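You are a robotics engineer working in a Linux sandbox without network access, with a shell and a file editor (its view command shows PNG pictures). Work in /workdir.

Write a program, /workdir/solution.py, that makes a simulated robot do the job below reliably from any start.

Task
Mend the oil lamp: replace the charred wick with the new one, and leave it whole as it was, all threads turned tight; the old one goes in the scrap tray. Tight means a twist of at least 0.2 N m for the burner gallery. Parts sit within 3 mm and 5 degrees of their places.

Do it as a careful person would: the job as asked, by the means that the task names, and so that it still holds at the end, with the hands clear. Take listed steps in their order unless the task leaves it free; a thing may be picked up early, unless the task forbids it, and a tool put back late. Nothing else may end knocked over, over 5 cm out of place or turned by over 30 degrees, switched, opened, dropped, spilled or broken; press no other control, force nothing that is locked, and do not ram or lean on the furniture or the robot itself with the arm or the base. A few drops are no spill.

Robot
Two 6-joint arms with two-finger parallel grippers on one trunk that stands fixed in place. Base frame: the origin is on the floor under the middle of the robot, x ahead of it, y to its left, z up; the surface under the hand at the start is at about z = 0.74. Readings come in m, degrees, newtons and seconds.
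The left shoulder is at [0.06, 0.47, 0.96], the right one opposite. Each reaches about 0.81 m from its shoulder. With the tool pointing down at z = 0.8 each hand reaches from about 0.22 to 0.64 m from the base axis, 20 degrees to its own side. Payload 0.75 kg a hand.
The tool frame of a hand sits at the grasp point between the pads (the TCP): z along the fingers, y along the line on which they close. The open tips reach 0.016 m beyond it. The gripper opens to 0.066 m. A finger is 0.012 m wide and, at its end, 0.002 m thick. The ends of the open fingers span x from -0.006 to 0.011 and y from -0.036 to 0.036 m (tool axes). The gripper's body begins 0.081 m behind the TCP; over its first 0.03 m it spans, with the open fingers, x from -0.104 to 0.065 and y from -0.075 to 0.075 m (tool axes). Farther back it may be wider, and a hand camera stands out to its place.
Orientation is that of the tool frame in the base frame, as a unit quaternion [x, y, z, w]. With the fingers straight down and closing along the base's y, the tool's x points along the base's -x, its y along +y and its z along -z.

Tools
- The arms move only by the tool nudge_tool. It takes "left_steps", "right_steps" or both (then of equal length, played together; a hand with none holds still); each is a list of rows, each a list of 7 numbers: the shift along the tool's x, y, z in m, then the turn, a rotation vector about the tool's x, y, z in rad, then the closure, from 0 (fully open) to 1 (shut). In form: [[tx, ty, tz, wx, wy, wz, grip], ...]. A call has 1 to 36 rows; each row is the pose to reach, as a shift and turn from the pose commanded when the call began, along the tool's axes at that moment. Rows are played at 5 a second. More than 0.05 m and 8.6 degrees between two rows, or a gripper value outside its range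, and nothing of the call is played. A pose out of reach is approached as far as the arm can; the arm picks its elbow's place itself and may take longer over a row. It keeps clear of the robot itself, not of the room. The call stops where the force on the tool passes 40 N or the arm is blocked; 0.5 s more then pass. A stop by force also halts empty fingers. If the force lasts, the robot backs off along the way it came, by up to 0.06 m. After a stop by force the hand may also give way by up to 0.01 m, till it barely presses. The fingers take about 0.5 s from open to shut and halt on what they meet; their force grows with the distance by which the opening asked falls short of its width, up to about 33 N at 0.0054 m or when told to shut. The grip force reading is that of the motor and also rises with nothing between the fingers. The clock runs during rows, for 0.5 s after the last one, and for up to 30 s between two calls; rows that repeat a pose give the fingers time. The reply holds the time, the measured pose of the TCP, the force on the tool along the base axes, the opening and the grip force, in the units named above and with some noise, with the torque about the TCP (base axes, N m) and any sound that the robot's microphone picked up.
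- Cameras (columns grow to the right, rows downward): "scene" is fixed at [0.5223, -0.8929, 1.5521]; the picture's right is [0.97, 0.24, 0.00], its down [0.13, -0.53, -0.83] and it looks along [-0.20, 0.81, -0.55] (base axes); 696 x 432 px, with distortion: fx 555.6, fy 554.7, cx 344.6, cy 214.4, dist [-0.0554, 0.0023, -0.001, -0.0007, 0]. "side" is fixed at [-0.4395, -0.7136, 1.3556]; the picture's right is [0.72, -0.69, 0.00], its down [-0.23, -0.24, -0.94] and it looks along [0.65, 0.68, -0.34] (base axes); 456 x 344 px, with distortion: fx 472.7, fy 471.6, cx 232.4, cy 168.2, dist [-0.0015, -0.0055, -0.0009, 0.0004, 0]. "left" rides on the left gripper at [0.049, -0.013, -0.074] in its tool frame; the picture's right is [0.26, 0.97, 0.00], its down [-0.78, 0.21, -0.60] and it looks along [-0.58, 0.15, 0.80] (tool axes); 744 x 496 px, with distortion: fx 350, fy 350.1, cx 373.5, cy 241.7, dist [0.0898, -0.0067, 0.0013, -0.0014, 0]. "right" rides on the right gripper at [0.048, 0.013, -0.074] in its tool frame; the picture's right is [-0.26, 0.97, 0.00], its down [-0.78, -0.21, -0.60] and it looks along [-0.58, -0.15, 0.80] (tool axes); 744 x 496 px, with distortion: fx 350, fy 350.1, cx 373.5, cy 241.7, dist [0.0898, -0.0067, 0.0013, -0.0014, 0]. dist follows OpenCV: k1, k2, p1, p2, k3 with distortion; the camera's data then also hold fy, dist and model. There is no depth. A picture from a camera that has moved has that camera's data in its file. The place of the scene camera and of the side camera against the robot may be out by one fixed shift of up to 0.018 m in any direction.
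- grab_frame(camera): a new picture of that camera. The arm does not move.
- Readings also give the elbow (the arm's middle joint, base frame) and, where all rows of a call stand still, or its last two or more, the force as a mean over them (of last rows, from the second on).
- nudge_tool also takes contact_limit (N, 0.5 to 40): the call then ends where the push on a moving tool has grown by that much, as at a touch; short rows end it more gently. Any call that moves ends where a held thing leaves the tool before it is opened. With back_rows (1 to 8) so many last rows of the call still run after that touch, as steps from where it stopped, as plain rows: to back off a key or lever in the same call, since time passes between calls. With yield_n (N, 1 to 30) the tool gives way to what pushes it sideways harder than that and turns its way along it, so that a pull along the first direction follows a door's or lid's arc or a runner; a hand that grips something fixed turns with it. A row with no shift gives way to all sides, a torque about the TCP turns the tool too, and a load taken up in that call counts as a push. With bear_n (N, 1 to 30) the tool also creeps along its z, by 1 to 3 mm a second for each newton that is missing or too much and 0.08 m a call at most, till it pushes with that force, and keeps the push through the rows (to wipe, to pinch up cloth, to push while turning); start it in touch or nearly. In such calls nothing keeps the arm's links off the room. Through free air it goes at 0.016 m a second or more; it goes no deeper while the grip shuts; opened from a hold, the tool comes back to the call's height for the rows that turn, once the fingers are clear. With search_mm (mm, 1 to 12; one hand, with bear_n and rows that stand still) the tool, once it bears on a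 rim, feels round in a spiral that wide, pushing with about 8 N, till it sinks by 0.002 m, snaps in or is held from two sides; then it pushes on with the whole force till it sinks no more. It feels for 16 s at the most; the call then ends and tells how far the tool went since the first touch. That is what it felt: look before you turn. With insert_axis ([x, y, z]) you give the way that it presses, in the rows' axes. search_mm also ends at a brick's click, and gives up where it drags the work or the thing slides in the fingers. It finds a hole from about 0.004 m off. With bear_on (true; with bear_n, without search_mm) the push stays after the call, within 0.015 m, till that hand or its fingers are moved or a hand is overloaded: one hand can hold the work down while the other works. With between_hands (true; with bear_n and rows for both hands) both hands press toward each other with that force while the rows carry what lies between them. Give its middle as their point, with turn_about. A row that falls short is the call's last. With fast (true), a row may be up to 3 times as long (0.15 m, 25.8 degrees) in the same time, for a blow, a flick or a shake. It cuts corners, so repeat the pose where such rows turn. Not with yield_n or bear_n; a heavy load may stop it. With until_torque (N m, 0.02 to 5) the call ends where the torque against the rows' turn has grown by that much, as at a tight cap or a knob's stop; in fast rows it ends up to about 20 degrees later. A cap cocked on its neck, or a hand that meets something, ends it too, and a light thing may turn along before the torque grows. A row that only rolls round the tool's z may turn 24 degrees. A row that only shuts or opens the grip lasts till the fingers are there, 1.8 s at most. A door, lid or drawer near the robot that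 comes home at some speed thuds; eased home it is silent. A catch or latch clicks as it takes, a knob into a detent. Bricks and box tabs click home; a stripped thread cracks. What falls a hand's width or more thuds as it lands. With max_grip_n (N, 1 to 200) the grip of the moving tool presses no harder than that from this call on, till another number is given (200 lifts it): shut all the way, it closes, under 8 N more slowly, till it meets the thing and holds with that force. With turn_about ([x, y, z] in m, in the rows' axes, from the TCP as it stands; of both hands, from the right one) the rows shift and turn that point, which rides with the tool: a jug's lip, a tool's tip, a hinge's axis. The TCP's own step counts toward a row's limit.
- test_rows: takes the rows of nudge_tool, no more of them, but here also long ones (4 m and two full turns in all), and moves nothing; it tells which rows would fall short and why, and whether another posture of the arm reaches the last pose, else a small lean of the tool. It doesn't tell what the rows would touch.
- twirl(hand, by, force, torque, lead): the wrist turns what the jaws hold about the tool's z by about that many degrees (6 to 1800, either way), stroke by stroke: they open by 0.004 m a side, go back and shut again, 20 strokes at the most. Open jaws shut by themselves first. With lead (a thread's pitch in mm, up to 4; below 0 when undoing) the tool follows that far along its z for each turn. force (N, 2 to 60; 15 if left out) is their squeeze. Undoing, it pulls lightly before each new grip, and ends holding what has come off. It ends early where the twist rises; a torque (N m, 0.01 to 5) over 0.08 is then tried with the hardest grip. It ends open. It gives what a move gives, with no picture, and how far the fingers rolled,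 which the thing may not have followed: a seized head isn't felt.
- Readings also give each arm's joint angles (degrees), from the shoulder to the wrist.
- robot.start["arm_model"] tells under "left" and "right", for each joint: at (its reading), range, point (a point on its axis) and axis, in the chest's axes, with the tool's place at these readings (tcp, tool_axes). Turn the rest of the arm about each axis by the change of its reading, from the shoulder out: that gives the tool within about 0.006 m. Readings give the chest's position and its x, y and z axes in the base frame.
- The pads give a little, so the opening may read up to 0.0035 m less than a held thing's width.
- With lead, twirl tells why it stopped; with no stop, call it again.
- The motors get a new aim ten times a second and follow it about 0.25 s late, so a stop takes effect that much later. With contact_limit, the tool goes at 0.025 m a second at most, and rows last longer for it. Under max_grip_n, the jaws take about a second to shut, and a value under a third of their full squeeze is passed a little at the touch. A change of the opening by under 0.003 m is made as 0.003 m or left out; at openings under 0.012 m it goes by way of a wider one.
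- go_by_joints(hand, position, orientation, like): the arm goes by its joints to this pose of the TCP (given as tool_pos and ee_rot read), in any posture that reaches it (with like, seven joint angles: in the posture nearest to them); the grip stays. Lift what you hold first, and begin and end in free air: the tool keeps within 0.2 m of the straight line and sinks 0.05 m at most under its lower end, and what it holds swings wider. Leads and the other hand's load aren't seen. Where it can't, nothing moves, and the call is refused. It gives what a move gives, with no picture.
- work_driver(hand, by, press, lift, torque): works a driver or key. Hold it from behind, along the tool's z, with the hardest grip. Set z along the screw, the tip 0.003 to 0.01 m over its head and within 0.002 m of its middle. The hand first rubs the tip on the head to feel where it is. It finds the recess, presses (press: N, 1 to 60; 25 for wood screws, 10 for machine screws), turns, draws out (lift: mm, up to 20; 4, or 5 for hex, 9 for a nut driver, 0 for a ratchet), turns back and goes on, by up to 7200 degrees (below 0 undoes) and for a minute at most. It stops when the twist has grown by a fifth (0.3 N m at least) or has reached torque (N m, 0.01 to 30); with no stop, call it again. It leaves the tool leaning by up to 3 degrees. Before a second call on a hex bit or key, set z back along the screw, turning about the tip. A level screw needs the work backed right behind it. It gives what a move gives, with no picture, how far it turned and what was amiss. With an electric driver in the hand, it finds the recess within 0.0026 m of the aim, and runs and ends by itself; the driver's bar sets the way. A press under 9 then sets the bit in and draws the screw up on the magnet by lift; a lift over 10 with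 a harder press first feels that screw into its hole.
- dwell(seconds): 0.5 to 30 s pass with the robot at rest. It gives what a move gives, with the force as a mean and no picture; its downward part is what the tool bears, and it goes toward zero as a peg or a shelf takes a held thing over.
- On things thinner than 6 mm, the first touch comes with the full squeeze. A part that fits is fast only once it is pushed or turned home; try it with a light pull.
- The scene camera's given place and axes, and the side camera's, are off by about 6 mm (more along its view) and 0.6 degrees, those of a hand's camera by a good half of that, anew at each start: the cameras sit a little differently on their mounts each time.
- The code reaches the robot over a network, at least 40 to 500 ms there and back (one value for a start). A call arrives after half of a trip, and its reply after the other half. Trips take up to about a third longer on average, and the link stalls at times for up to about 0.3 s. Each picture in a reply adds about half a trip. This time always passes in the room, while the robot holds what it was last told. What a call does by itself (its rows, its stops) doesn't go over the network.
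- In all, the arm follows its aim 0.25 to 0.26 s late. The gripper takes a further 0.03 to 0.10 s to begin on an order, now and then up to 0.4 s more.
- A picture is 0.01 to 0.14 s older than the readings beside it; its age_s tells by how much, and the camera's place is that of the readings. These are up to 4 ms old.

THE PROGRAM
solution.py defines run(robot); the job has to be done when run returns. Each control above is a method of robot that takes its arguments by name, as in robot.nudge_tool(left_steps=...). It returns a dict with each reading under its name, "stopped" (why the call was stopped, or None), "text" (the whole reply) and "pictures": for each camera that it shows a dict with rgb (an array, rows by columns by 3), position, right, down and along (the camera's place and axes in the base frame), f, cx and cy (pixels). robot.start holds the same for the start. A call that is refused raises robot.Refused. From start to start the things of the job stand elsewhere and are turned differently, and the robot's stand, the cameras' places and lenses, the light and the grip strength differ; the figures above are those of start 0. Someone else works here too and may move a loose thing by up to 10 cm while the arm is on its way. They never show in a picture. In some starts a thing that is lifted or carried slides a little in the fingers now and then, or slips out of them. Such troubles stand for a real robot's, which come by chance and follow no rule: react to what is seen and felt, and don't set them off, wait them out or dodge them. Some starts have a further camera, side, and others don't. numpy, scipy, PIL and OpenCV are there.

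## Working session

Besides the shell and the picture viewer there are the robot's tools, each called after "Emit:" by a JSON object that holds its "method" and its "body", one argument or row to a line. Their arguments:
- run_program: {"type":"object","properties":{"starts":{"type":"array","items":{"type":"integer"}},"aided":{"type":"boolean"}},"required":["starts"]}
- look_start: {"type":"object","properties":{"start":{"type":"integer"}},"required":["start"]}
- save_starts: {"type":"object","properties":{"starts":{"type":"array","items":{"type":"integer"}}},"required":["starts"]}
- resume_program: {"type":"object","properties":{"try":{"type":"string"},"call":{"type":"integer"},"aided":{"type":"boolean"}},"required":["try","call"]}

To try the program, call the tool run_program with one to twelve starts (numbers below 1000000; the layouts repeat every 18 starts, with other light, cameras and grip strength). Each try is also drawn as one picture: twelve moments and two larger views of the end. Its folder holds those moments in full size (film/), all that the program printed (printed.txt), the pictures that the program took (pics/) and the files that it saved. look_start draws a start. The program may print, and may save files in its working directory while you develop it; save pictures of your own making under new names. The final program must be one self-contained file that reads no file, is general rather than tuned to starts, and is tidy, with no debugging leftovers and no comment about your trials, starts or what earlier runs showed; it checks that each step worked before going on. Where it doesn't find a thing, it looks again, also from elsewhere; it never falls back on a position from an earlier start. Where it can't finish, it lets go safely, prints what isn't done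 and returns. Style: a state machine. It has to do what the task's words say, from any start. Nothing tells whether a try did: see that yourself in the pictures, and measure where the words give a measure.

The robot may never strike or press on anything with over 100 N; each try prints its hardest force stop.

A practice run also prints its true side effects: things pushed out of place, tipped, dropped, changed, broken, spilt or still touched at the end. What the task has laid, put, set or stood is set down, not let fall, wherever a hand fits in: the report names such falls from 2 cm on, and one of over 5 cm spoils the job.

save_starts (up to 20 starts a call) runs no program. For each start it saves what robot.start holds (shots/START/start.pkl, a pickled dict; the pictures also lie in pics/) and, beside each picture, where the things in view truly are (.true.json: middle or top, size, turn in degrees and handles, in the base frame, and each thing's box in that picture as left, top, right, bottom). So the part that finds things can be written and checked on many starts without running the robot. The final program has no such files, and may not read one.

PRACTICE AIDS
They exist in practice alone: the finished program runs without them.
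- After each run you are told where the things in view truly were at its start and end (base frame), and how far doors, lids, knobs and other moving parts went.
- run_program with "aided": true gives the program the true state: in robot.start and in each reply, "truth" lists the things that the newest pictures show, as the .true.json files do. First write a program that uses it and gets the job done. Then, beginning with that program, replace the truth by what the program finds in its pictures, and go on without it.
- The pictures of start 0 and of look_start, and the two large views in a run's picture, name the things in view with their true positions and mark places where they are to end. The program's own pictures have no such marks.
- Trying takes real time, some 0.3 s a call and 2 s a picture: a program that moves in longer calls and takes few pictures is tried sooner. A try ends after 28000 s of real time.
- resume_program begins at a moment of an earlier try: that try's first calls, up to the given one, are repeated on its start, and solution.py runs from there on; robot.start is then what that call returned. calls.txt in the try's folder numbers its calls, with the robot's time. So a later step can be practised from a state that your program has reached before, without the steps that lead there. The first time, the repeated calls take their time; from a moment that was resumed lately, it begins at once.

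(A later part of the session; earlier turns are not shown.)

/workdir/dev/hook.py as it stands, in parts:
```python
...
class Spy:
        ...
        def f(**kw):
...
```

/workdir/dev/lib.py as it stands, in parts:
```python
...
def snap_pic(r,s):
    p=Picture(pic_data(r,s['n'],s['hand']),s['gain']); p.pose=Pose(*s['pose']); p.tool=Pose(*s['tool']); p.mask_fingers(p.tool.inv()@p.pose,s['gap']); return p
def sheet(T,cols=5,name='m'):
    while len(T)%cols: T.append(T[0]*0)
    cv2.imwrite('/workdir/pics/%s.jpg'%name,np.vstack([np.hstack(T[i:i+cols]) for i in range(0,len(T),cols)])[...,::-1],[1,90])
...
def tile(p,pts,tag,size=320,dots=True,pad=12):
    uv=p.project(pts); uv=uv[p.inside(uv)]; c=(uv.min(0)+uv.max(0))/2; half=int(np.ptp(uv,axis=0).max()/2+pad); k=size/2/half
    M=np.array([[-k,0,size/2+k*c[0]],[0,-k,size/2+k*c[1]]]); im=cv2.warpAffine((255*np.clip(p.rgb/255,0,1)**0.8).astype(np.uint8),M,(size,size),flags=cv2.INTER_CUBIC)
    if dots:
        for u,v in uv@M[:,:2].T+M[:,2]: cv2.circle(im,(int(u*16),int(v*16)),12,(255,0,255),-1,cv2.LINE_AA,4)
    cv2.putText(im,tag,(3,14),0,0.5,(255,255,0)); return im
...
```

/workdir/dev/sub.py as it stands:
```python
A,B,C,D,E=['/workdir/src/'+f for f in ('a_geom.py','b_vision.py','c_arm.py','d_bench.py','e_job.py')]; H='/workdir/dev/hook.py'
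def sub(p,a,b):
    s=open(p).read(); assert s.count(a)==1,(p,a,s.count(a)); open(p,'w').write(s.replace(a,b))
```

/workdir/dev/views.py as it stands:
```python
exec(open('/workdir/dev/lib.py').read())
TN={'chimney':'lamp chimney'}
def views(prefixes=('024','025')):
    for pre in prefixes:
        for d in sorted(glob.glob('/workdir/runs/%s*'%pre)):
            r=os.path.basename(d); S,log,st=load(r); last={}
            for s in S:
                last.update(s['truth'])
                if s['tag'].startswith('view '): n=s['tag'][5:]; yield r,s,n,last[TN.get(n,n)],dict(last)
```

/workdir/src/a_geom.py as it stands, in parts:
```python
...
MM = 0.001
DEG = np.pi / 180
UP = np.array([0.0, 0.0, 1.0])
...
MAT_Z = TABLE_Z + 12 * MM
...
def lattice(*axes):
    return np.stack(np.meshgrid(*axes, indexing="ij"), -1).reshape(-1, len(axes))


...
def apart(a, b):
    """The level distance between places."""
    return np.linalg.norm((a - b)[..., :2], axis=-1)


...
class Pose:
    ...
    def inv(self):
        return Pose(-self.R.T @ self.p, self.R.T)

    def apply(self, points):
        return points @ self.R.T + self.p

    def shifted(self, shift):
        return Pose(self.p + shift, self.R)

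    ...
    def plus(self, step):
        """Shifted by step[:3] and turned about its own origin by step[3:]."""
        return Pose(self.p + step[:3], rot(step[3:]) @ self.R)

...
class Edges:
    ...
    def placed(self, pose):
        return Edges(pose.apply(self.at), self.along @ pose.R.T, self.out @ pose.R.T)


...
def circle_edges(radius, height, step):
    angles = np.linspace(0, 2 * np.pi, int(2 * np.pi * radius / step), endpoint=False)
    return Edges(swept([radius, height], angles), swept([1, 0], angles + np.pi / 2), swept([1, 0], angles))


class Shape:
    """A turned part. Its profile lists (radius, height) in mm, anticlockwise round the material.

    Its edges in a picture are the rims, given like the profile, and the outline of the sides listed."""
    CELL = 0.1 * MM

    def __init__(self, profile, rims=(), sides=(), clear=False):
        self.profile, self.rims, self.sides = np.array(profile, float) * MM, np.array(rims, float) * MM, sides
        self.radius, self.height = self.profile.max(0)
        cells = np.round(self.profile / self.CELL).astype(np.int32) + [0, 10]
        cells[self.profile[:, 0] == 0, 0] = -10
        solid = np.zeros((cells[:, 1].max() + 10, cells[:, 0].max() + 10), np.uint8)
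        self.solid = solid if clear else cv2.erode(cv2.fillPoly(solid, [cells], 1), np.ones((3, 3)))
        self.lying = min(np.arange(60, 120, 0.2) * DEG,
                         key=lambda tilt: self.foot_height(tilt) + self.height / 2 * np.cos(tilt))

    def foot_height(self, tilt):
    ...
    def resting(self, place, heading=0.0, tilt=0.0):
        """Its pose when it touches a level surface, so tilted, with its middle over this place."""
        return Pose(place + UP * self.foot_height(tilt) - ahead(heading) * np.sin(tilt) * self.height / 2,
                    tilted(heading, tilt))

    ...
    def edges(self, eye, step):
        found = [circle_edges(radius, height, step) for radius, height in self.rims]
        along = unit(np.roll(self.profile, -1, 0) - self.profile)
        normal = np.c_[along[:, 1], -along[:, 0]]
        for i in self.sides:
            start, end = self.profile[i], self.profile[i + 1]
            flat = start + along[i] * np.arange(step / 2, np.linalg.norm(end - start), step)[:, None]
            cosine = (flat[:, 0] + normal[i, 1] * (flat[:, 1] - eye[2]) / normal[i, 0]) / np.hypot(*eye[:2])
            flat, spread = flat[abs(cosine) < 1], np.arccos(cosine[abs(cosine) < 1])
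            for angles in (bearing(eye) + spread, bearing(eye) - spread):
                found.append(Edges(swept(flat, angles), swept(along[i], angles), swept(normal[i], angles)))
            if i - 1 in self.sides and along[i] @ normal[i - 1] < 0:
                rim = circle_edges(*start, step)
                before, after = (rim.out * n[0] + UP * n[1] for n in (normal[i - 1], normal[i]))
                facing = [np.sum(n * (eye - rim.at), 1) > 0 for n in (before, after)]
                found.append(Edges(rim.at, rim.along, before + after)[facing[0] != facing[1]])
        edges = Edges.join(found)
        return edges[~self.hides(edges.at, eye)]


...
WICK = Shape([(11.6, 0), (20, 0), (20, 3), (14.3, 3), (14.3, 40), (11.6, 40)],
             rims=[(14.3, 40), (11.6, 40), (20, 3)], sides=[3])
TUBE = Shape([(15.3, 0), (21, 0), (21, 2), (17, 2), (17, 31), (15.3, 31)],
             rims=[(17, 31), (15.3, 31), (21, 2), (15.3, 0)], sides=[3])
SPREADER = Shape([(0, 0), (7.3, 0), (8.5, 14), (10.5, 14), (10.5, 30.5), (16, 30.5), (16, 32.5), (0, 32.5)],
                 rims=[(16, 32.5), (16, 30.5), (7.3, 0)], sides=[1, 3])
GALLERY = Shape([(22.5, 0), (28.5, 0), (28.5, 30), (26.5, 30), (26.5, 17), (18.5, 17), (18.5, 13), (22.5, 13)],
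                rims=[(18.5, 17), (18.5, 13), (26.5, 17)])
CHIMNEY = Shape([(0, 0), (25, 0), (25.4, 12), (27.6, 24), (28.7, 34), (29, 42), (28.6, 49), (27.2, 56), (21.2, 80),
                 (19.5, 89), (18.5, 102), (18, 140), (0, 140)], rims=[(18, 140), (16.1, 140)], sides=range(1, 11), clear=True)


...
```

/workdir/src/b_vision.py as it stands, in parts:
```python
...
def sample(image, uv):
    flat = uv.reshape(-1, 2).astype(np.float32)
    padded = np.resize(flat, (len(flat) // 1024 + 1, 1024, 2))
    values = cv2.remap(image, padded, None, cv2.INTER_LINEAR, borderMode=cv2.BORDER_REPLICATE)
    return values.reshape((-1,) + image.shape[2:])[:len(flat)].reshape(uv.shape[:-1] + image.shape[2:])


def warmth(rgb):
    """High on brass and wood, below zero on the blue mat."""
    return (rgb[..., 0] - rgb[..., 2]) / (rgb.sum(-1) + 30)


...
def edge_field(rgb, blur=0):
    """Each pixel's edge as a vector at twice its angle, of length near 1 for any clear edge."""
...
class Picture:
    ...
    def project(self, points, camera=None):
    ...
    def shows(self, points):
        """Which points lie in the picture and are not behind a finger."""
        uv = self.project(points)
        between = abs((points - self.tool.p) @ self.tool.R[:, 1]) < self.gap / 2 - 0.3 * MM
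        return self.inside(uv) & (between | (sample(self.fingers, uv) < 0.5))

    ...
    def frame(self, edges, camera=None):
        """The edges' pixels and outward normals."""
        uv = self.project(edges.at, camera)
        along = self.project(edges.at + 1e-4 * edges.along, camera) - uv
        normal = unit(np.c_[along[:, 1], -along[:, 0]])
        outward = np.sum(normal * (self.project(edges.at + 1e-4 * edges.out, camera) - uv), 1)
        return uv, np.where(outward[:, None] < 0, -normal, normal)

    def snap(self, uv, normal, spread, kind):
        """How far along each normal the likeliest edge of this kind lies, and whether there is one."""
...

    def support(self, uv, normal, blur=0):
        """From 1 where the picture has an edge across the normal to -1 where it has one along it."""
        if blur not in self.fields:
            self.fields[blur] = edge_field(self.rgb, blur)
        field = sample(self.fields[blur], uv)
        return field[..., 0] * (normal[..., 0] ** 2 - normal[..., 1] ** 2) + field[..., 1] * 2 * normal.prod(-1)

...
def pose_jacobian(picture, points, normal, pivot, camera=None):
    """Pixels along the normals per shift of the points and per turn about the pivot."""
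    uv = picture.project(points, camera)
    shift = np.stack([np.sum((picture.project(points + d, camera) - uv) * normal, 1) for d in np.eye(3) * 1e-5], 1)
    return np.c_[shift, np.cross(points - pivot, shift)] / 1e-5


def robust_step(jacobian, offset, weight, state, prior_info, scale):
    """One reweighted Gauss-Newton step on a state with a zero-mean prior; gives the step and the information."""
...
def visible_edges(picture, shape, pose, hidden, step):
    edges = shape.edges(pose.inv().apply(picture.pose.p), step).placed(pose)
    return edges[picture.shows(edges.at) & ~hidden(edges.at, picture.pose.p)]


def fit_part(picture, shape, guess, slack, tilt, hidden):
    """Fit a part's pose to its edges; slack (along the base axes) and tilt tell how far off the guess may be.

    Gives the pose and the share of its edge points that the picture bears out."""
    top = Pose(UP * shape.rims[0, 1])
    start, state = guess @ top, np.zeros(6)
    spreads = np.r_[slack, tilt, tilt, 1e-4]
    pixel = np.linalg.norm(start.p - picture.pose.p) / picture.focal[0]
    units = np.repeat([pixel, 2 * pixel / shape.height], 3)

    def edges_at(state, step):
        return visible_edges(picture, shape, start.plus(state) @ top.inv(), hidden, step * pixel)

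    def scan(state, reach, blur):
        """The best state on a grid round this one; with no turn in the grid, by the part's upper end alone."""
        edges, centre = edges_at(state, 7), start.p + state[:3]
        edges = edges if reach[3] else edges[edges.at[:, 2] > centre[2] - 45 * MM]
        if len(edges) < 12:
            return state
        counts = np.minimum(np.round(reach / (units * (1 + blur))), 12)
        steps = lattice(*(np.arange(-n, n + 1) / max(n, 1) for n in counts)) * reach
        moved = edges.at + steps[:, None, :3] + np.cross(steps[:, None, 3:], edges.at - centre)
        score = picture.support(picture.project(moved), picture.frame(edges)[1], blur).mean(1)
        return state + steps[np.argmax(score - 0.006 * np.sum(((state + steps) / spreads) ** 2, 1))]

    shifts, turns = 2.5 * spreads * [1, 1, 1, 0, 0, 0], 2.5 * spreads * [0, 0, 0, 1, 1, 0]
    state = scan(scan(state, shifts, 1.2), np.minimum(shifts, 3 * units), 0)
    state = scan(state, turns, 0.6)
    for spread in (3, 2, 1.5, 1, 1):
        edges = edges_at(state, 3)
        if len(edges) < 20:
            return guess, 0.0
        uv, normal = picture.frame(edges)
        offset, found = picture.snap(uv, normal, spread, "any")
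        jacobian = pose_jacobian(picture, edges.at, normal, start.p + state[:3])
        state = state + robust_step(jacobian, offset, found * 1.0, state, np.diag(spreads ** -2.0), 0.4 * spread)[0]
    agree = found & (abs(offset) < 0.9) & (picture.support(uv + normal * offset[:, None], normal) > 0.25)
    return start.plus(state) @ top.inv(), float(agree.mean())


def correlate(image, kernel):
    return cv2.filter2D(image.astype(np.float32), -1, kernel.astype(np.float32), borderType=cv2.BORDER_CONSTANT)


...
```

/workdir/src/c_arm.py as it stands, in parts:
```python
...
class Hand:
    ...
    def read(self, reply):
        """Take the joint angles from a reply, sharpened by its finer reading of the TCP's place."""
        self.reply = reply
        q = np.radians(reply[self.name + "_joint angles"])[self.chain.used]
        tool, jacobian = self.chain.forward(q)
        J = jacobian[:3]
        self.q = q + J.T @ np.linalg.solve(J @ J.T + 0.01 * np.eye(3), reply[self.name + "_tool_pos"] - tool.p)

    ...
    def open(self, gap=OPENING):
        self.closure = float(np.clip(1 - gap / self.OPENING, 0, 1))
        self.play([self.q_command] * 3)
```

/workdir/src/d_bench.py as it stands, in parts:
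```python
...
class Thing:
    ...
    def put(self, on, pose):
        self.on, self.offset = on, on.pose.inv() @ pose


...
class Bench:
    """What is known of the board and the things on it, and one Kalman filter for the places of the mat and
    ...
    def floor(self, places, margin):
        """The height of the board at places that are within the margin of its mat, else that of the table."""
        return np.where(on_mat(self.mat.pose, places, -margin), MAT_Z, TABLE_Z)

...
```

View /workdir/pics/m.jpg

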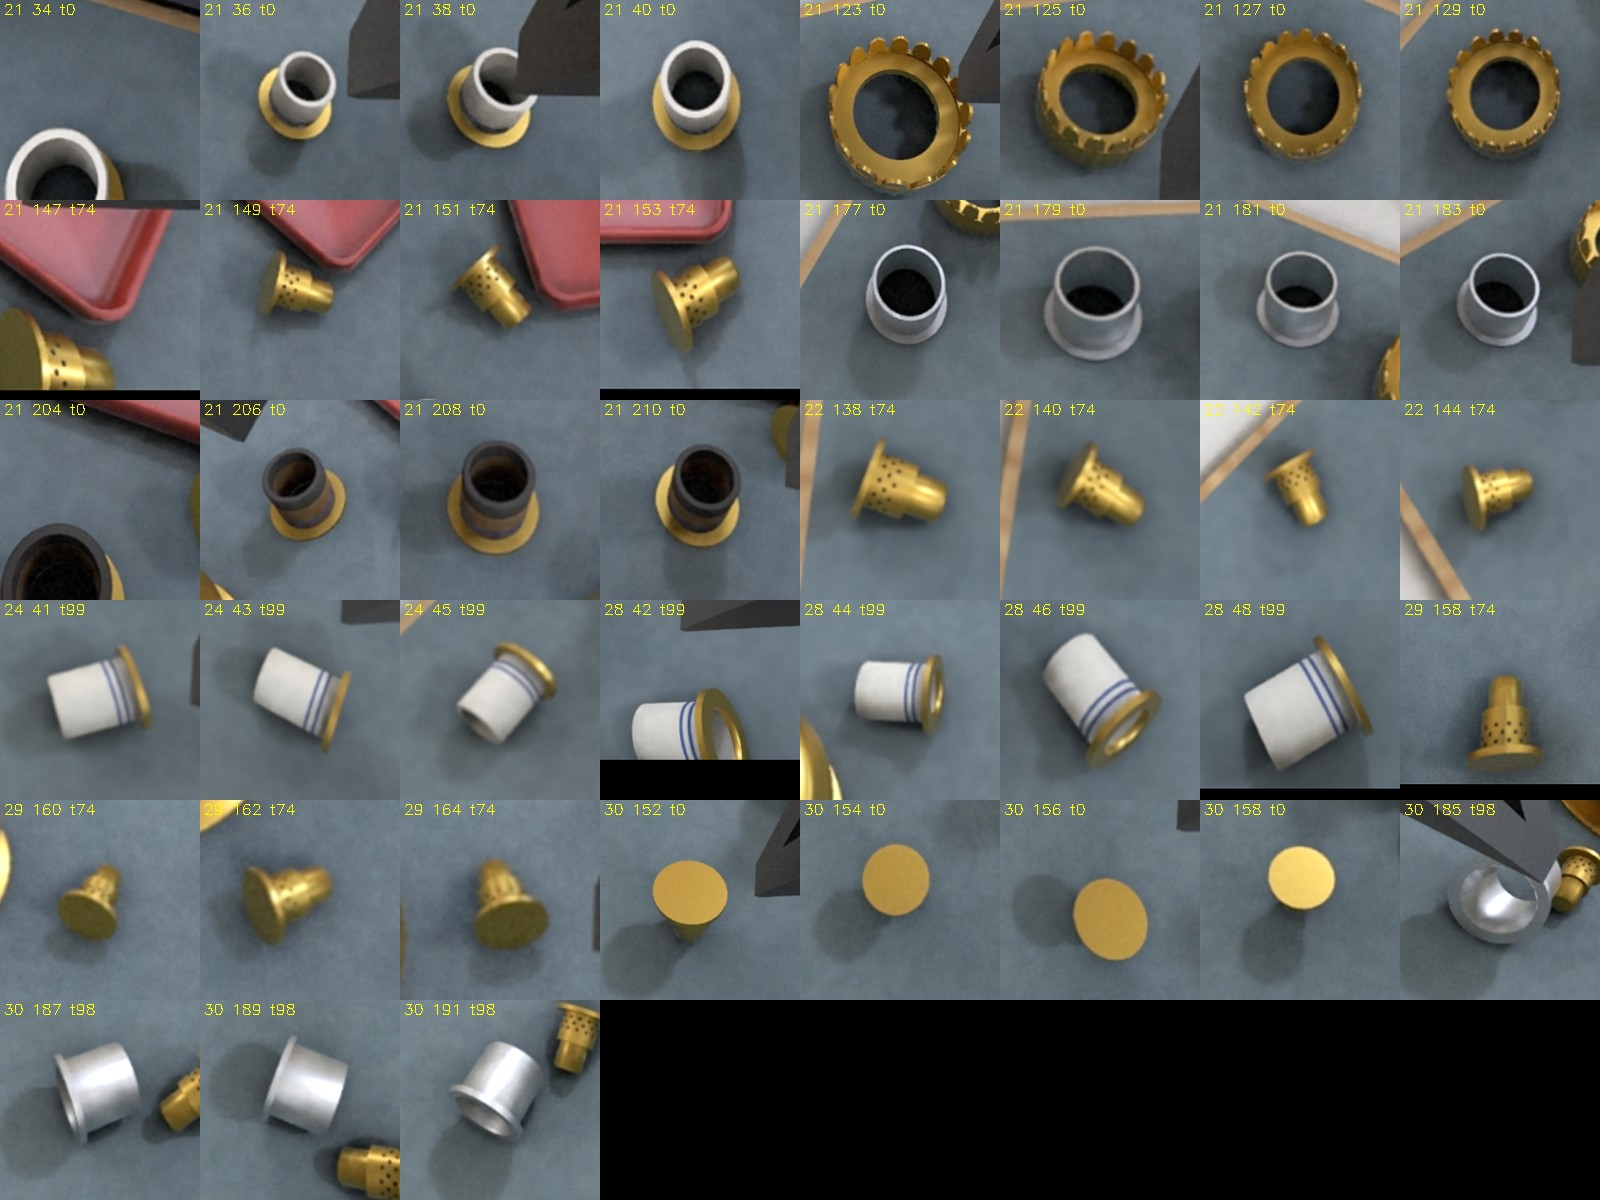

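```bash
cd /workdir && cp -r src old/src_v3 && python3 - <<'E'
exec(open('/workdir/dev/sub.py').read())
sub(A,'''    Its edges in a picture are the rims, given like the profile, and the outline of the sides listed."""
    CELL = 0.1 * MM

    def __init__(self, profile, rims=(), sides=(), clear=False):
        self.profile, self.rims, self.sides = np.array(profile, float) * MM, np.array(rims, float) * MM, sides
''','''    Its edges in a picture are the outline of the sides listed and the rims, given like the profile;
    the low rims count only when it is seen from the side or from below."""
    CELL = 0.1 * MM

    def __init__(self, profile, rims, low_rims=(), sides=(), clear=False):
        self.profile, self.rims, self.sides = np.array(profile, float) * MM, np.array(rims, float) * MM, sides
        self.all_rims = np.array([*rims, *low_rims], float) * MM
''')
sub(A,'''        found = [circle_edges(radius, height, step) for radius, height in self.rims]
''','''        rims = self.rims if eye[2] - self.height > 0.4 * apart(eye, 0) else self.all_rims
        found = [circle_edges(radius, height, step) for radius, height in rims]
''')
sub(A,"rims=[(14.3, 40), (11.6, 40), (20, 3)], sides=[3])","rims=[(14.3, 40), (11.6, 40), (20, 3)], low_rims=[(20, 0), (11.6, 0)], sides=[3])")
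sub(A,"rims=[(17, 31), (15.3, 31), (21, 2), (15.3, 0)], sides=[3])","rims=[(17, 31), (15.3, 31), (21, 2), (15.3, 0)], low_rims=[(21, 0)], sides=[3])")
sub(A,"rims=[(16, 32.5), (16, 30.5), (7.3, 0)], sides=[1, 3])","rims=[(16, 32.5), (16, 30.5), (7.3, 0)], low_rims=[(10.5, 14)], sides=[1, 3])")
sub(A,"rims=[(18.5, 17), (18.5, 13), (26.5, 17)])","rims=[(18.5, 17), (18.5, 13), (26.5, 17)], low_rims=[(28.5, 0), (22.5, 0)])")
sub(A,"""(19.5, 89), (18.5, 102), (18, 140), (0, 140)], rims=[(18, 140), (16.1, 140)], sides=range(1, 11), clear=True)""",
"""(19.5, 89), (18.5, 102), (18, 140), (0, 140)],
                rims=[(18, 140), (16.1, 140)], low_rims=[(25, 0)], sides=range(1, 11), clear=True)""")
sub(B,'''    def support(self, uv, normal, blur=0):
        """From 1 where the picture has an edge across the normal to -1 where it has one along it."""
        if blur not in self.fields:
            self.fields[blur] = edge_field(self.rgb, blur)
        field = sample(self.fields[blur], uv)
''','''    def support(self, uv, normal, blur=0, smear=0):
        """From 1 where the picture has an edge across the normal to -1 where it has one along it.

        The picture may be blurred before its edges are taken, and they may be smeared afterwards."""
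        if (blur, smear) not in self.fields:
            field = edge_field(self.rgb, blur)
            if smear:
                field = cv2.GaussianBlur(field * (1 - self.fingers[..., None]), (0, 0), smear)
                field[[0, -1]] = field[:, [0, -1]] = 0
            self.fields[blur, smear] = field
        field = sample(self.fields[blur, smear], uv)
''')
s=open(B).read()
i,j=s.index('def fit_part('),s.index('def correlate(')
s=s[:i]+'''def fit_part(picture, shape, guess, slack, tilt, hidden):
    """Fit a part's pose to its edges; slack (along the base axes) and tilt tell how far off the guess may be.

    Gives the pose and the share of its edge points that the picture bears out."""
    top = Pose(UP * shape.rims[0, 1])
    start, state, into_base = guess @ top, np.zeros(6), block_diag(np.eye(3), guess.R)
    spreads = np.r_[slack, tilt, tilt, 1e-4]
    pixel = np.linalg.norm(start.p - picture.pose.p) / picture.focal[0]
    units = np.repeat([pixel, 2 * pixel / shape.height], 3)

    def pose_at(state):
        return start.plus(into_base @ state) @ top.inv()

    def scan(state, reach, blur):
        """The best state on a grid round this one; with no turn in the grid, by the part's upper end alone."""
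        edges, centre = visible_edges(picture, shape, pose_at(state), hidden, 7 * pixel), start.p + state[:3]
        edges = edges if reach[3] else edges[(centre - edges.at) @ guess.R[:, 2] < 45 * MM]
        if len(edges) < 12:
            return state
        counts = np.minimum(np.round(reach / (units * (1 + blur))), 12)
        steps = lattice(*(np.arange(-n, n + 1) / max(n, 1) for n in counts)) * reach
        moved = edges.at + steps[:, None, :3] + np.cross(steps[:, None, 3:] @ guess.R.T, edges.at - centre)
        score = picture.support(picture.project(moved), picture.frame(edges)[1], blur).mean(1)
        return state + steps[np.argmax(score - 0.006 * np.sum(((state + steps) / spreads) ** 2, 1))]

    shifts, turns = 2.5 * spreads * [1, 1, 1, 0, 0, 0], 2.5 * spreads * [0, 0, 0, 1, 1, 0]
    state = scan(scan(state, shifts, 1.2), np.minimum(shifts, 3 * units), 0)
    state = scan(state, turns, 0.6)
    for spread in (3, 2, 1.5, 1, 1):
        edges = visible_edges(picture, shape, pose_at(state), hidden, 3 * pixel)
        if len(edges) < 20:
            return guess, 0.0
        uv, normal = picture.frame(edges)
        offset, found = picture.snap(uv, normal, spread, "any")
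        jacobian = pose_jacobian(picture, edges.at, normal, start.p + state[:3]) @ into_base
        state = state + robust_step(jacobian, offset, found * 1.0, state, np.diag(spreads ** -2.0), 0.4 * spread)[0]
    agree = found & (abs(offset) < 0.9) & (picture.support(uv + normal * offset[:, None], normal) > 0.25)
    return pose_at(state), float(agree.mean())


def likely_poses(picture, shape, places, reach, tilts):
    """The poses of a part, resting so tilted within reach of these places, that best suit the picture's edges.

    Gives one for each place, the best first."""
    cell, found = 1.5 * MM + shape.height / 25, []
    grid = np.linspace(-reach, reach, int(2 * reach / cell) + 2)
    shifts = lattice(grid, grid, [0])
    for place in places:
        options = []
        for tilt in tilts:
            for heading in np.linspace(0, 2 * np.pi, 1 + int(24 * abs(np.sin(tilt)) ** 0.5), endpoint=False):
                pose = shape.resting(place, heading, tilt)
                edges = shape.edges(pose.inv().apply(picture.pose.p), 1.6 * cell).placed(pose)
                uv = picture.project(edges.at + shifts[:, None])
                score = picture.support(uv, picture.frame(edges)[1], smear=cell / 1.8 / MM).mean(1)
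                options.append((score.max(), pose.shifted(shifts[score.argmax()])))
        found.append(max(options, key=lambda option: option[0]))
    return sorted(found, key=lambda option: -option[0])


'''+s[j:]
open(B,'w').write(s)
E
cat >> dev/views.py <<'E'
class FakeHand: pass
def bench_for(s):
    b=Bench([]); 
    for t in [b.mat,b.lamp,b.tray]+b.parts:
        t.on=t.offset=None
    for t in [b.mat,b.lamp,b.tray]+b.parts:
        if t.name in s['things']:
            p,R,on=s['things'][t.name]; t.offset=Pose(p,R)
            if on in('lamp','mat','scrap tray'): t.put({'lamp':b.lamp,'mat':b.mat,'scrap tray':b.tray}[on],Pose(p,R))
    return b
def true_centre(s,t,L): return np.array(t['centre'])+s['things']['lamp'][0]-np.r_[L['oil lamp']['centre'][:2],MAT_Z]
E
cat > /tmp/t1.py <<'E'
exec(open('/workdir/dev/views.py').read())
T=[]
for r,s,n,t,L in views():
    if t['tilt']>3 and t['centre'][2]>0:
        p=snap_pic(r,s); b=bench_for(s); part=next(x for x in b.parts if x.name==n); sh=part.shape; c=true_centre(s,t,L)
        if not p.shows(c[None])[0]: continue
        t0=time.time()
        tilts=[sh.lying]+([55*DEG,75*DEG] if n=='chimney' else [])
        sc,pose=likely_poses(p,sh,[np.r_[c[:2]+[.01,-.012],MAT_Z]],0.024,tilts)[0]; t1=time.time()
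        mid=lambda q:q.apply(UP*sh.height/2)
        out=[]
        g=pose
        for slack,tl in (((3,3,4),5),((2,2,2),2)):
            g,q=fit_part(p,sh,g,np.array(slack)*MM,tl*DEG,none); out.append('q %.2f e %s t %.0f'%(q,((mid(g)-c)*1e3).round(1),g.tilt/DEG))
        print(r[-2:],s['n'],n[:8],t['tilt'],'sc %.2f'%sc,((mid(pose)-c)*1e3).round(),'%.0f'%(pose.tilt/DEG),*out,'%.2f %.2f'%(t1-t0,time.time()-t1))
        T.append(tile(p,visible_edges(p,sh,g,none,2*MM).at,'%s %d %.2f'%(r[-2:],s['n'],q),260))
sheet(T,6)
E
python3 /tmp/t1.py
```

```text
21 147 flame sp 74 sc 0.32 [  5.00 -36.00  -1.00] 74 q 0.52 e [  4.70 -37.00   0.10] t 75 q 0.52 e [  4.80 -37.10   0.20] t 75 0.09 0.10
21 149 flame sp 74 sc 0.32 [ 5.00 -1.00 -1.00] 74 q 0.51 e [ 4.60 -2.80 -0.40] t 74 q 0.53 e [ 4.60 -2.80 -0.60] t 74 0.07 0.10
21 151 flame sp 74 sc 0.37 [10.00 -1.00 -1.00] 74 q 0.49 e [ 9.00 -0.60 -2.30] t 71 q 0.44 e [10.10 -1.60 -2.40] t 70 0.07 0.09
21 153 flame sp 74 sc 0.42 [34.00 -1.00 -1.00] 74 q 0.34 e [29.20 -0.50  4.60] t 82 q 0.45 e [ 28.80   0.00   3.70] t 79 0.07 0.10
22 138 flame sp 74 sc 0.36 [ 2.00 -1.00 -1.00] 74 q 0.66 e [ 1.50 -0.30 -3.70] t 73 q 0.72 e [ 1.60 -0.20 -4.40] t 73 0.07 0.12
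22 140 flame sp 74 sc 0.34 [ 7.00  1.00 -1.00] 74 q 0.33 e [ 6.80  1.40  0.30] t 74 q 0.34 e [ 6.30  1.70  0.30] t 73 0.07 0.09
22 142 flame sp 74 sc 0.32 [ 2.00 -1.00 -1.00] 74 q 0.69 e [ 1.30  0.00 -4.30] t 75 q 0.68 e [ 1.40  0.20 -5.10] t 75 0.07 0.10
22 144 flame sp 74 sc 0.38 [ 2.00 -1.00 -1.00] 74 q 0.76 e [ 1.50 -1.20 -3.40] t 73 q 0.77 e [ 1.70 -1.20 -3.90] t 73 0.07 0.10
24 41 new wick 99 sc 0.43 [-2.00  0.00  0.00] 99 q 0.89 e [-2.00  1.30  2.10] t 99 q 0.89 e [-2.00  1.40  2.10] t 99 0.07 0.10
24 43 new wick 99 sc 0.40 [-2.00  0.00  0.00] 99 q 0.88 e [-1.90  1.00  1.80] t 99 q 0.88 e [-1.80  1.00  1.80] t 99 0.07 0.10
24 45 new wick 99 sc 0.44 [-2.00  0.00  0.00] 99 q 0.81 e [-1.80  1.00  1.00] t 99 q 0.81 e [-1.80  1.10  1.20] t 99 0.07 0.10
28 42 new wick 99 sc 0.32 [ 4.00  0.00  0.00] 99 q 0.55 e [ 3.30  0.00 -1.30] t 100 q 0.82 e [ 2.60  0.10 -1.20] t 99 0.07 0.11
28 44 new wick 99 sc 0.40 [ 4.00 -3.00  0.00] 99 q 0.67 e [ 2.20 -0.70 -1.70] t 104 q 0.68 e [ 2.10 -0.70 -1.60] t 105 0.07 0.10
28 46 new wick 99 sc 0.42 [ 1.00 -3.00  0.00] 99 q 0.72 e [ 1.00 -0.60 -0.80] t 106 q 0.74 e [ 1.00 -0.50 -1.00] t 106 0.07 0.10
28 48 new wick 99 sc 0.33 [ 1.00  0.00  0.00] 99 q 0.83 e [ 1.10 -0.50  1.00] t 99 q 0.83 e [ 1.10 -0.50  1.10] t 99 0.07 0.10
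29 67 chimney 104 sc 0.17 [  7.00   5.00  20.00] 75 q 0.40 e [  6.10   8.00  18.40] t 76 q 0.40 e [  6.20   8.30  19.80] t 76 0.18 0.14
29 69 chimney 104 sc 0.19 [  7.00   5.00  20.00] 75 q 0.38 e [  5.00   6.30  22.70] t 75 q 0.39 e [  4.90   6.50  22.90] t 74 0.18 0.14
29 71 chimney 104 sc 0.24 [ 27.00 -15.00  39.00] 55 q 0.43 e [ 24.70 -13.50  44.40] t 56 q 0.39 e [ 24.20 -14.90  44.10] t 55 0.18 0.15
29 73 chimney 104 sc 0.23 [ 34.00 -15.00  39.00] 55 q 0.27 e [ 27.80 -13.90  39.40] t 56 q 0.31 e [ 27.50 -13.70  39.40] t 56 0.18 0.14
29 158 flame sp 74 sc 0.29 [-1.00  1.00 -1.00] 74 q 0.67 e [ 0.50  1.30 -2.50] t 73 q 0.70 e [ 0.60  1.30 -3.10] t 73 0.07 0.12
29 160 flame sp 74 sc 0.50 [-1.00  1.00 -1.00] 74 q 0.67 e [ 0.80  0.60 -3.10] t 73 q 0.75 e [ 1.40  0.40 -3.80] t 73 0.07 0.09
29 162 flame sp 74 sc 0.40 [-1.00  1.00 -1.00] 74 q 0.81 e [ 1.80  1.30 -3.80] t 74 q 0.78 e [ 2.00  1.30 -4.30] t 73 0.07 0.09
29 164 flame sp 74 sc 0.52 [-1.00  1.00 -1.00] 74 q 0.76 e [ 0.00  0.00 -3.20] t 72 q 0.77 e [-0.00 -0.30 -3.80] t 72 0.07 0.10
30 185 wick tub 98 sc 0.25 [-11.00 -25.00  -0.00] 98 q 0.34 e [-12.90 -27.20   1.00] t 94 q 0.32 e [-11.90 -29.40   0.70] t 93 0.08 0.12
30 187 wick tub 98 sc 0.33 [ 2.00 -1.00 -0.00] 98 q 0.68 e [ 2.00 -0.40  0.90] t 97 q 0.67 e [ 2.00 -0.40  1.00] t 97 0.09 0.11
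30 189 wick tub 98 sc 0.34 [ 2.00 -1.00 -0.00] 98 q 0.67 e [ 2.00 -0.80  0.30] t 96 q 0.67 e [ 2.10 -0.90  0.30] t 96 0.09 0.10
30 191 wick tub 98 sc 0.36 [ 2.00 -1.00 -0.00] 98 q 0.71 e [ 2.10 -0.10  1.00] t 98 q 0.67 e [ 2.10 -0.10  1.00] t 98 0.09 0.11
32 74 chimney 56 sc 0.19 [-0.00 -2.00  3.00] 55 q 0.71 e [ 1.80 -3.70 -1.10] t 55 q 0.72 e [ 1.70 -3.80 -1.40] t 55 0.18 0.15
32 76 chimney 56 sc 0.18 [-0.00 -2.00  3.00] 55 q 0.61 e [ 1.20 -4.70 -1.10] t 55 q 0.63 e [ 1.20 -4.70 -1.10] t 55 0.18 0.14
```

View /workdir/pics/m.jpg

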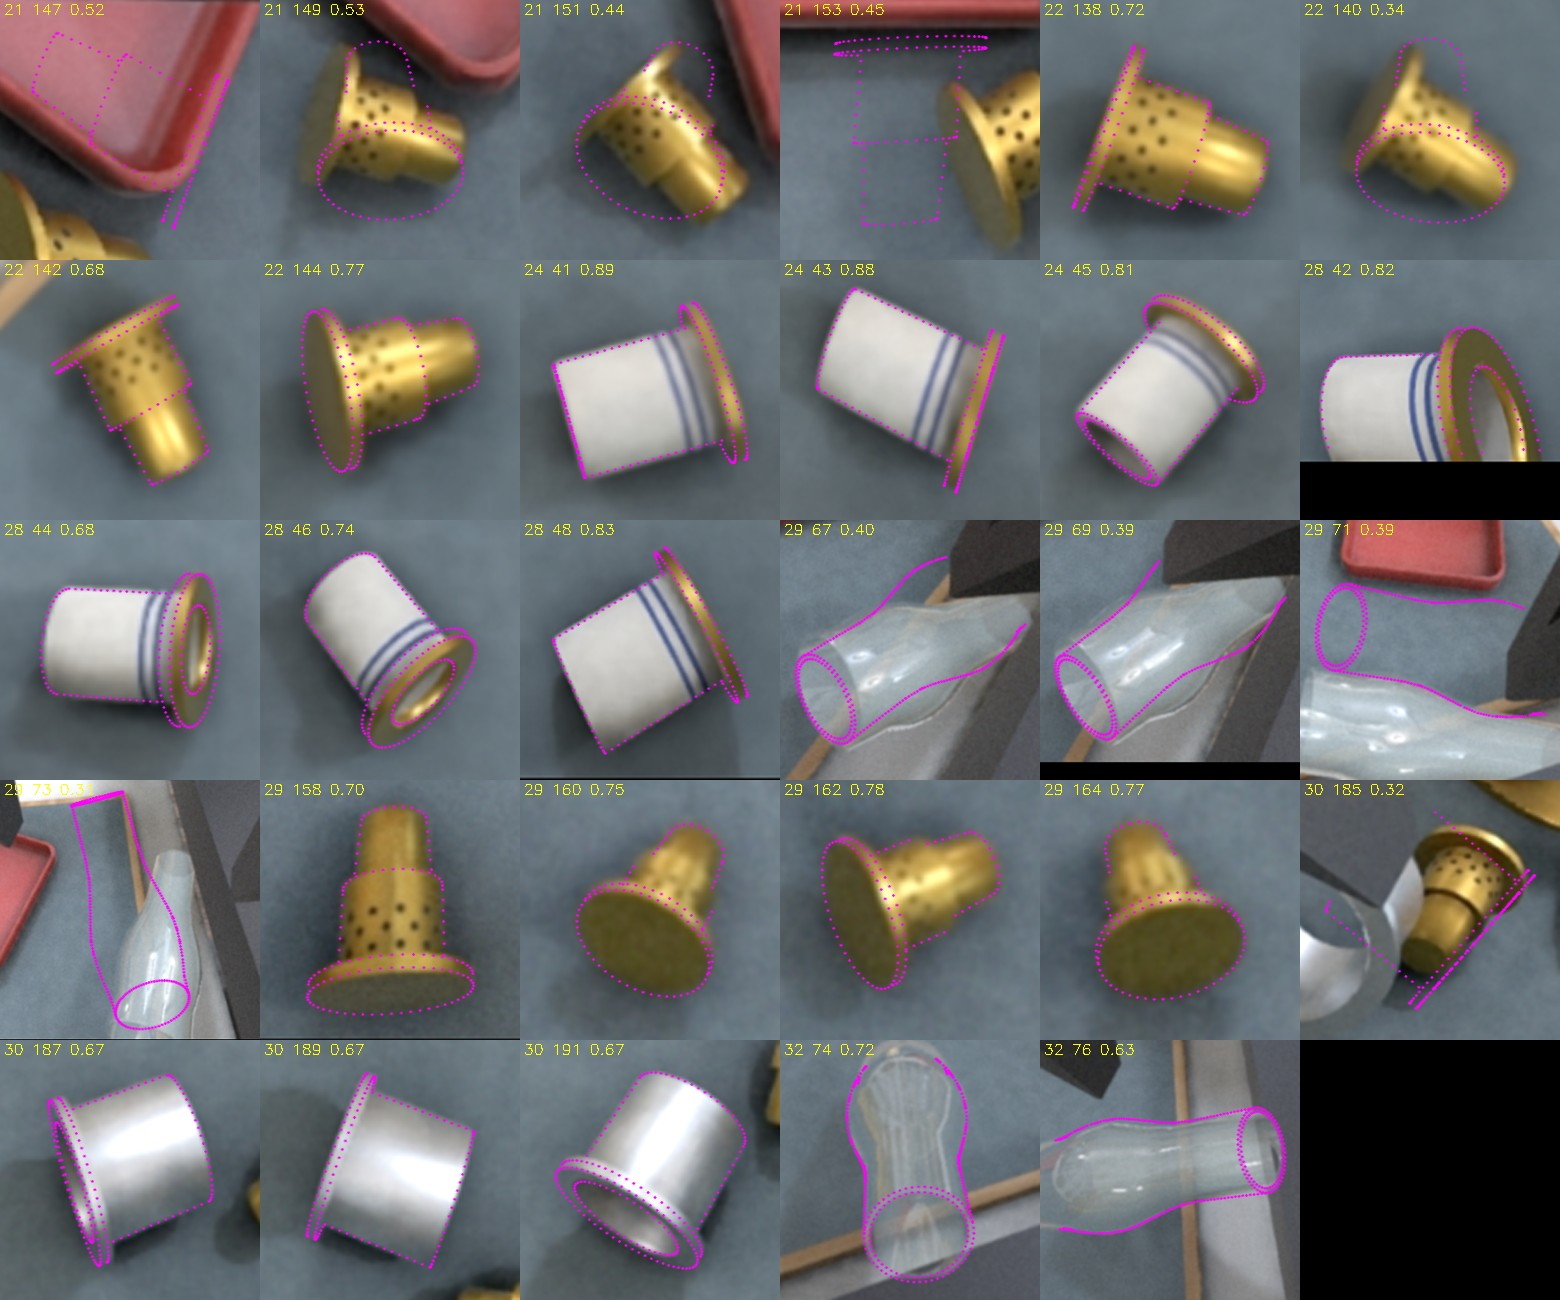

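```bash
cd /workdir && python3 - <<'E'
exec(open('/workdir/dev/sub.py').read())
s=open(B).read()
i,j=s.index('def likely_poses('),s.index('def correlate(')
s=s[:i]+'''def likely_poses(picture, shape, places, reach, tilts, count):
    """The poses of a part, resting so tilted within reach of these places, that best suit the picture's edges."""
    cell, options = 1.5 * MM + shape.height / 25, []
    grid = np.linspace(-reach, reach, int(2 * reach / cell) + 2)
    shifts = lattice(grid, grid, [0])
    for place in places:
        for tilt in tilts:
            for heading in np.linspace(0, 2 * np.pi, 1 + int(24 * abs(np.sin(tilt)) ** 0.5), endpoint=False):
                pose = shape.resting(place, heading, tilt)
                edges = shape.edges(pose.inv().apply(picture.pose.p), cell).placed(pose)
                edges = edges[distinct(picture.project(edges.at), 1.8 * cell / MM)]
                uv = picture.project(edges.at + shifts[:, None])
                score = picture.support(uv, picture.frame(edges)[1], smear=0.5 * cell / MM).sum(1) / np.sqrt(len(edges) + 1)
                options.append((score.max(), pose.shifted(shifts[score.argmax()])))
    return [pose for _, pose in sorted(options, key=lambda option: -option[0])[:count]]


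'''+s[j:]
open(B,'w').write(s)
sub(B,'''def warmth(rgb):''','''def distinct(uv, cell):
    """The numbers of some of these pixels, one for each cell of the picture that has any."""
    return np.unique(np.floor(uv / cell) @ [1, 1e4], return_index=True)[1]


def warmth(rgb):''')
sub(B,"return pose_at(state), float(agree.mean())","return pose_at(state), float(agree[distinct(uv, 3.5)].mean())")
E
cat > /tmp/t1.py <<'E'
exec(open('/workdir/dev/views.py').read())
T=[]
for r,s,n,t,L in views():
    if t['tilt']>3 and t['centre'][2]>0:
        p=snap_pic(r,s); b=bench_for(s); part=next(x for x in b.parts if x.name==n); sh=part.shape; c=true_centre(s,t,L)
        if not p.shows(c[None])[0]: continue
        t0=time.time()
        tilts=[sh.lying]+([55*DEG,75*DEG,105*DEG] if n=='chimney' else [])
        P=likely_poses(p,sh,[np.r_[c[:2]+[.01,-.012],MAT_Z]],0.024,tilts,12); t1=time.time()
        mid=lambda q:q.apply(UP*sh.height/2)
        F=[fit_part(p,sh,g,np.array((4,4,6) if n=='chimney' else (2,2,1))*MM,4*DEG,none) for g in P]
        k=int(np.argmax([f[1] for f in F])); g,q=F[k]
        print(r[-2:],s['n'],n[:8],t['tilt'],'k',k,'q %.2f e %s t %.0f'%(q,((mid(g)-c)*1e3).round(1),g.tilt/DEG),np.array([f[1] for f in F]),'%.2f %.2f'%(t1-t0,time.time()-t1))
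        T.append(tile(p,visible_edges(p,sh,g,none,2*MM).at,'%s %d %.2f'%(r[-2:],s['n'],q),400)) if n=='chimney' or q<.6 else 0
sheet(T,4)
E
python3 /tmp/t1.py
```

```text
21 147 flame sp 74 k 0 q 0.90 e [ 1.50 -0.80 -0.80] t 74 [ 0.90  0.48  0.32  0.38  0.43  0.39  0.27  0.34  0.25  0.46  0.35  0.35] 0.09 0.23
21 149 flame sp 74 k 0 q 0.79 e [ 1.40 -0.70 -1.10] t 73 [ 0.79  0.55  0.43  0.51  0.25  0.29  0.38  0.55  0.28  0.38  0.23  0.28] 0.07 0.21
21 151 flame sp 74 k 5 q 0.71 e [ 1.00 -0.70 -0.60] t 75 [ 0.44  0.71  0.46  0.37  0.27  0.71  0.37  0.38  0.47  0.42  0.27  0.40] 0.07 0.22
21 153 flame sp 74 k 0 q 0.85 e [ 1.30 -0.70 -0.90] t 73 [ 0.85  0.42  0.51  0.48  0.33  0.36  0.32  0.23  0.45  0.34  0.26  0.46] 0.07 0.22
22 138 flame sp 74 k 0 q 0.56 e [ 0.50 -0.60 -0.70] t 74 [ 0.56  0.35  0.32  0.27  0.47  0.32  0.35  0.28  0.21  0.29  0.28  0.22] 0.07 0.24
22 140 flame sp 74 k 1 q 0.65 e [ 0.80 -0.60 -0.80] t 74 [ 0.23  0.65  0.46  0.28  0.25  0.24  0.30  0.32  0.33  0.33  0.28  0.27] 0.07 0.21
22 142 flame sp 74 k 0 q 0.56 e [ 0.50 -0.80 -0.60] t 75 [ 0.56  0.44  0.47  0.27  0.40  0.31  0.35  0.28  0.30  0.32  0.34  0.30] 0.07 0.22
22 144 flame sp 74 k 1 q 0.77 e [ 0.80 -0.90 -0.90] t 74 [ 0.73  0.77  0.34  0.23  0.30  0.48  0.42  0.33  0.24  0.24  0.31  0.23] 0.06 0.22
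24 41 new wick 99 k 0 q 0.90 e [-1.80  1.10  0.90] t 99 [ 0.90  0.43  0.40  0.47  0.39  0.44  0.39  0.39  0.42  0.28  0.22  0.44] 0.07 0.25
24 43 new wick 99 k 0 q 0.92 e [-1.80  0.90  0.90] t 99 [ 0.92  0.33  0.44  0.31  0.33  0.44  0.31  0.38  0.29  0.31  0.28  0.29] 0.08 0.25
24 45 new wick 99 k 0 q 0.85 e [-1.70  0.70  0.50] t 99 [ 0.85  0.78  0.33  0.50  0.46  0.41  0.31  0.39  0.38  0.31  0.35  0.35] 0.07 0.24
28 42 new wick 99 k 2 q 0.64 e [ 0.80  0.80  0.80] t 99 [ 0.51  0.32  0.64  0.31  0.26  0.30  0.32  0.23  0.41  0.41  0.27  0.30] 0.08 0.27
28 44 new wick 99 k 0 q 0.81 e [ 1.10 -0.70  0.20] t 99 [ 0.81  0.51  0.41  0.47  0.44  0.43  0.43  0.52  0.48  0.34  0.29  0.31] 0.07 0.22
28 46 new wick 99 k 1 q 0.91 e [ 0.50 -0.20  0.20] t 99 [ 0.67  0.91  0.56  0.41  0.40  0.38  0.58  0.38  0.54  0.34  0.35  0.42] 0.07 0.22
28 48 new wick 99 k 0 q 0.92 e [ 1.00 -0.60  0.60] t 99 [ 0.92  0.87  0.40  0.27  0.42  0.41  0.36  0.44  0.32  0.37  0.35  0.29] 0.07 0.24
29 67 chimney 104 k 2 q 0.46 e [-1.20  1.80  5.50] t 103 [ 0.37  0.40  0.46  0.40  0.26  0.38  0.30  0.32  0.38  0.30  0.29  0.27] 0.24 0.51
29 69 chimney 104 k 11 q 0.49 e [  5.50   5.90  33.00] t 48 [ 0.38  0.36  0.47  0.47  0.36  0.29  0.36  0.39  0.39  0.32  0.31  0.49] 0.24 0.49
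29 71 chimney 104 k 2 q 0.47 e [ 38.70   2.60  33.10] t 52 [ 0.42  0.31  0.47  0.43  0.32  0.32  0.37  0.41  0.24  0.27  0.38  0.32] 0.24 0.54
29 73 chimney 104 k 1 q 0.47 e [-3.40  6.00 12.40] t 106 [ 0.46  0.47  0.36  0.37  0.34  0.34  0.35  0.32  0.34  0.32  0.24  0.38] 0.24 0.54
29 158 flame sp 74 k 0 q 0.69 e [ 0.50  1.30 -1.20] t 74 [ 0.69  0.30  0.57  0.35  0.25  0.26  0.31  0.27  0.39  0.26  0.32  0.28] 0.08 0.27
29 160 flame sp 74 k 0 q 0.76 e [ 0.60  1.20 -0.90] t 74 [ 0.76  0.75  0.38  0.43  0.36  0.47  0.30  0.24  0.33  0.33  0.41  0.33] 0.06 0.21
29 162 flame sp 74 k 1 q 0.70 e [ 0.80  1.40 -0.60] t 74 [ 0.61  0.70  0.38  0.28  0.34  0.33  0.26  0.31  0.34  0.31  0.24  0.26] 0.06 0.21
29 164 flame sp 74 k 1 q 0.78 e [ 0.50  1.20 -0.90] t 74 [ 0.73  0.78  0.40  0.53  0.33  0.35  0.29  0.42  0.27  0.30  0.43  0.25] 0.06 0.20
30 185 wick tub 98 k 2 q 0.66 e [ 2.50  0.00  0.80] t 98 [ 0.21  0.40  0.66  0.35  0.45  0.47  0.29  0.42  0.41  0.26  0.27  0.33] 0.09 0.27
30 187 wick tub 98 k 1 q 0.69 e [ 2.20 -0.40  0.20] t 98 [ 0.41  0.69  0.36  0.31  0.29  0.43  0.46  0.26  0.27  0.34  0.33  0.36] 0.08 0.24
30 189 wick tub 98 k 1 q 0.68 e [ 2.20 -0.80 -0.20] t 96 [ 0.39  0.68  0.33  0.39  0.45  0.38  0.25  0.25  0.26  0.36  0.38  0.49] 0.08 0.25
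30 191 wick tub 98 k 0 q 0.70 e [ 2.30 -0.20  0.30] t 98 [ 0.70  0.44  0.35  0.51  0.46  0.42  0.22  0.34  0.33  0.26  0.41  0.43] 0.08 0.24
32 74 chimney 56 k 3 q 0.70 e [ 2.10 -4.10  1.30] t 56 [ 0.37  0.40  0.20  0.70  0.34  0.36  0.31  0.33  0.35  0.22  0.31  0.29] 0.23 0.61
32 76 chimney 56 k 2 q 0.56 e [ 1.20 -4.80 -1.20] t 55 [ 0.42  0.42  0.56  0.37  0.27  0.36  0.34  0.35  0.33  0.27  0.45  0.32] 0.24 0.57
```

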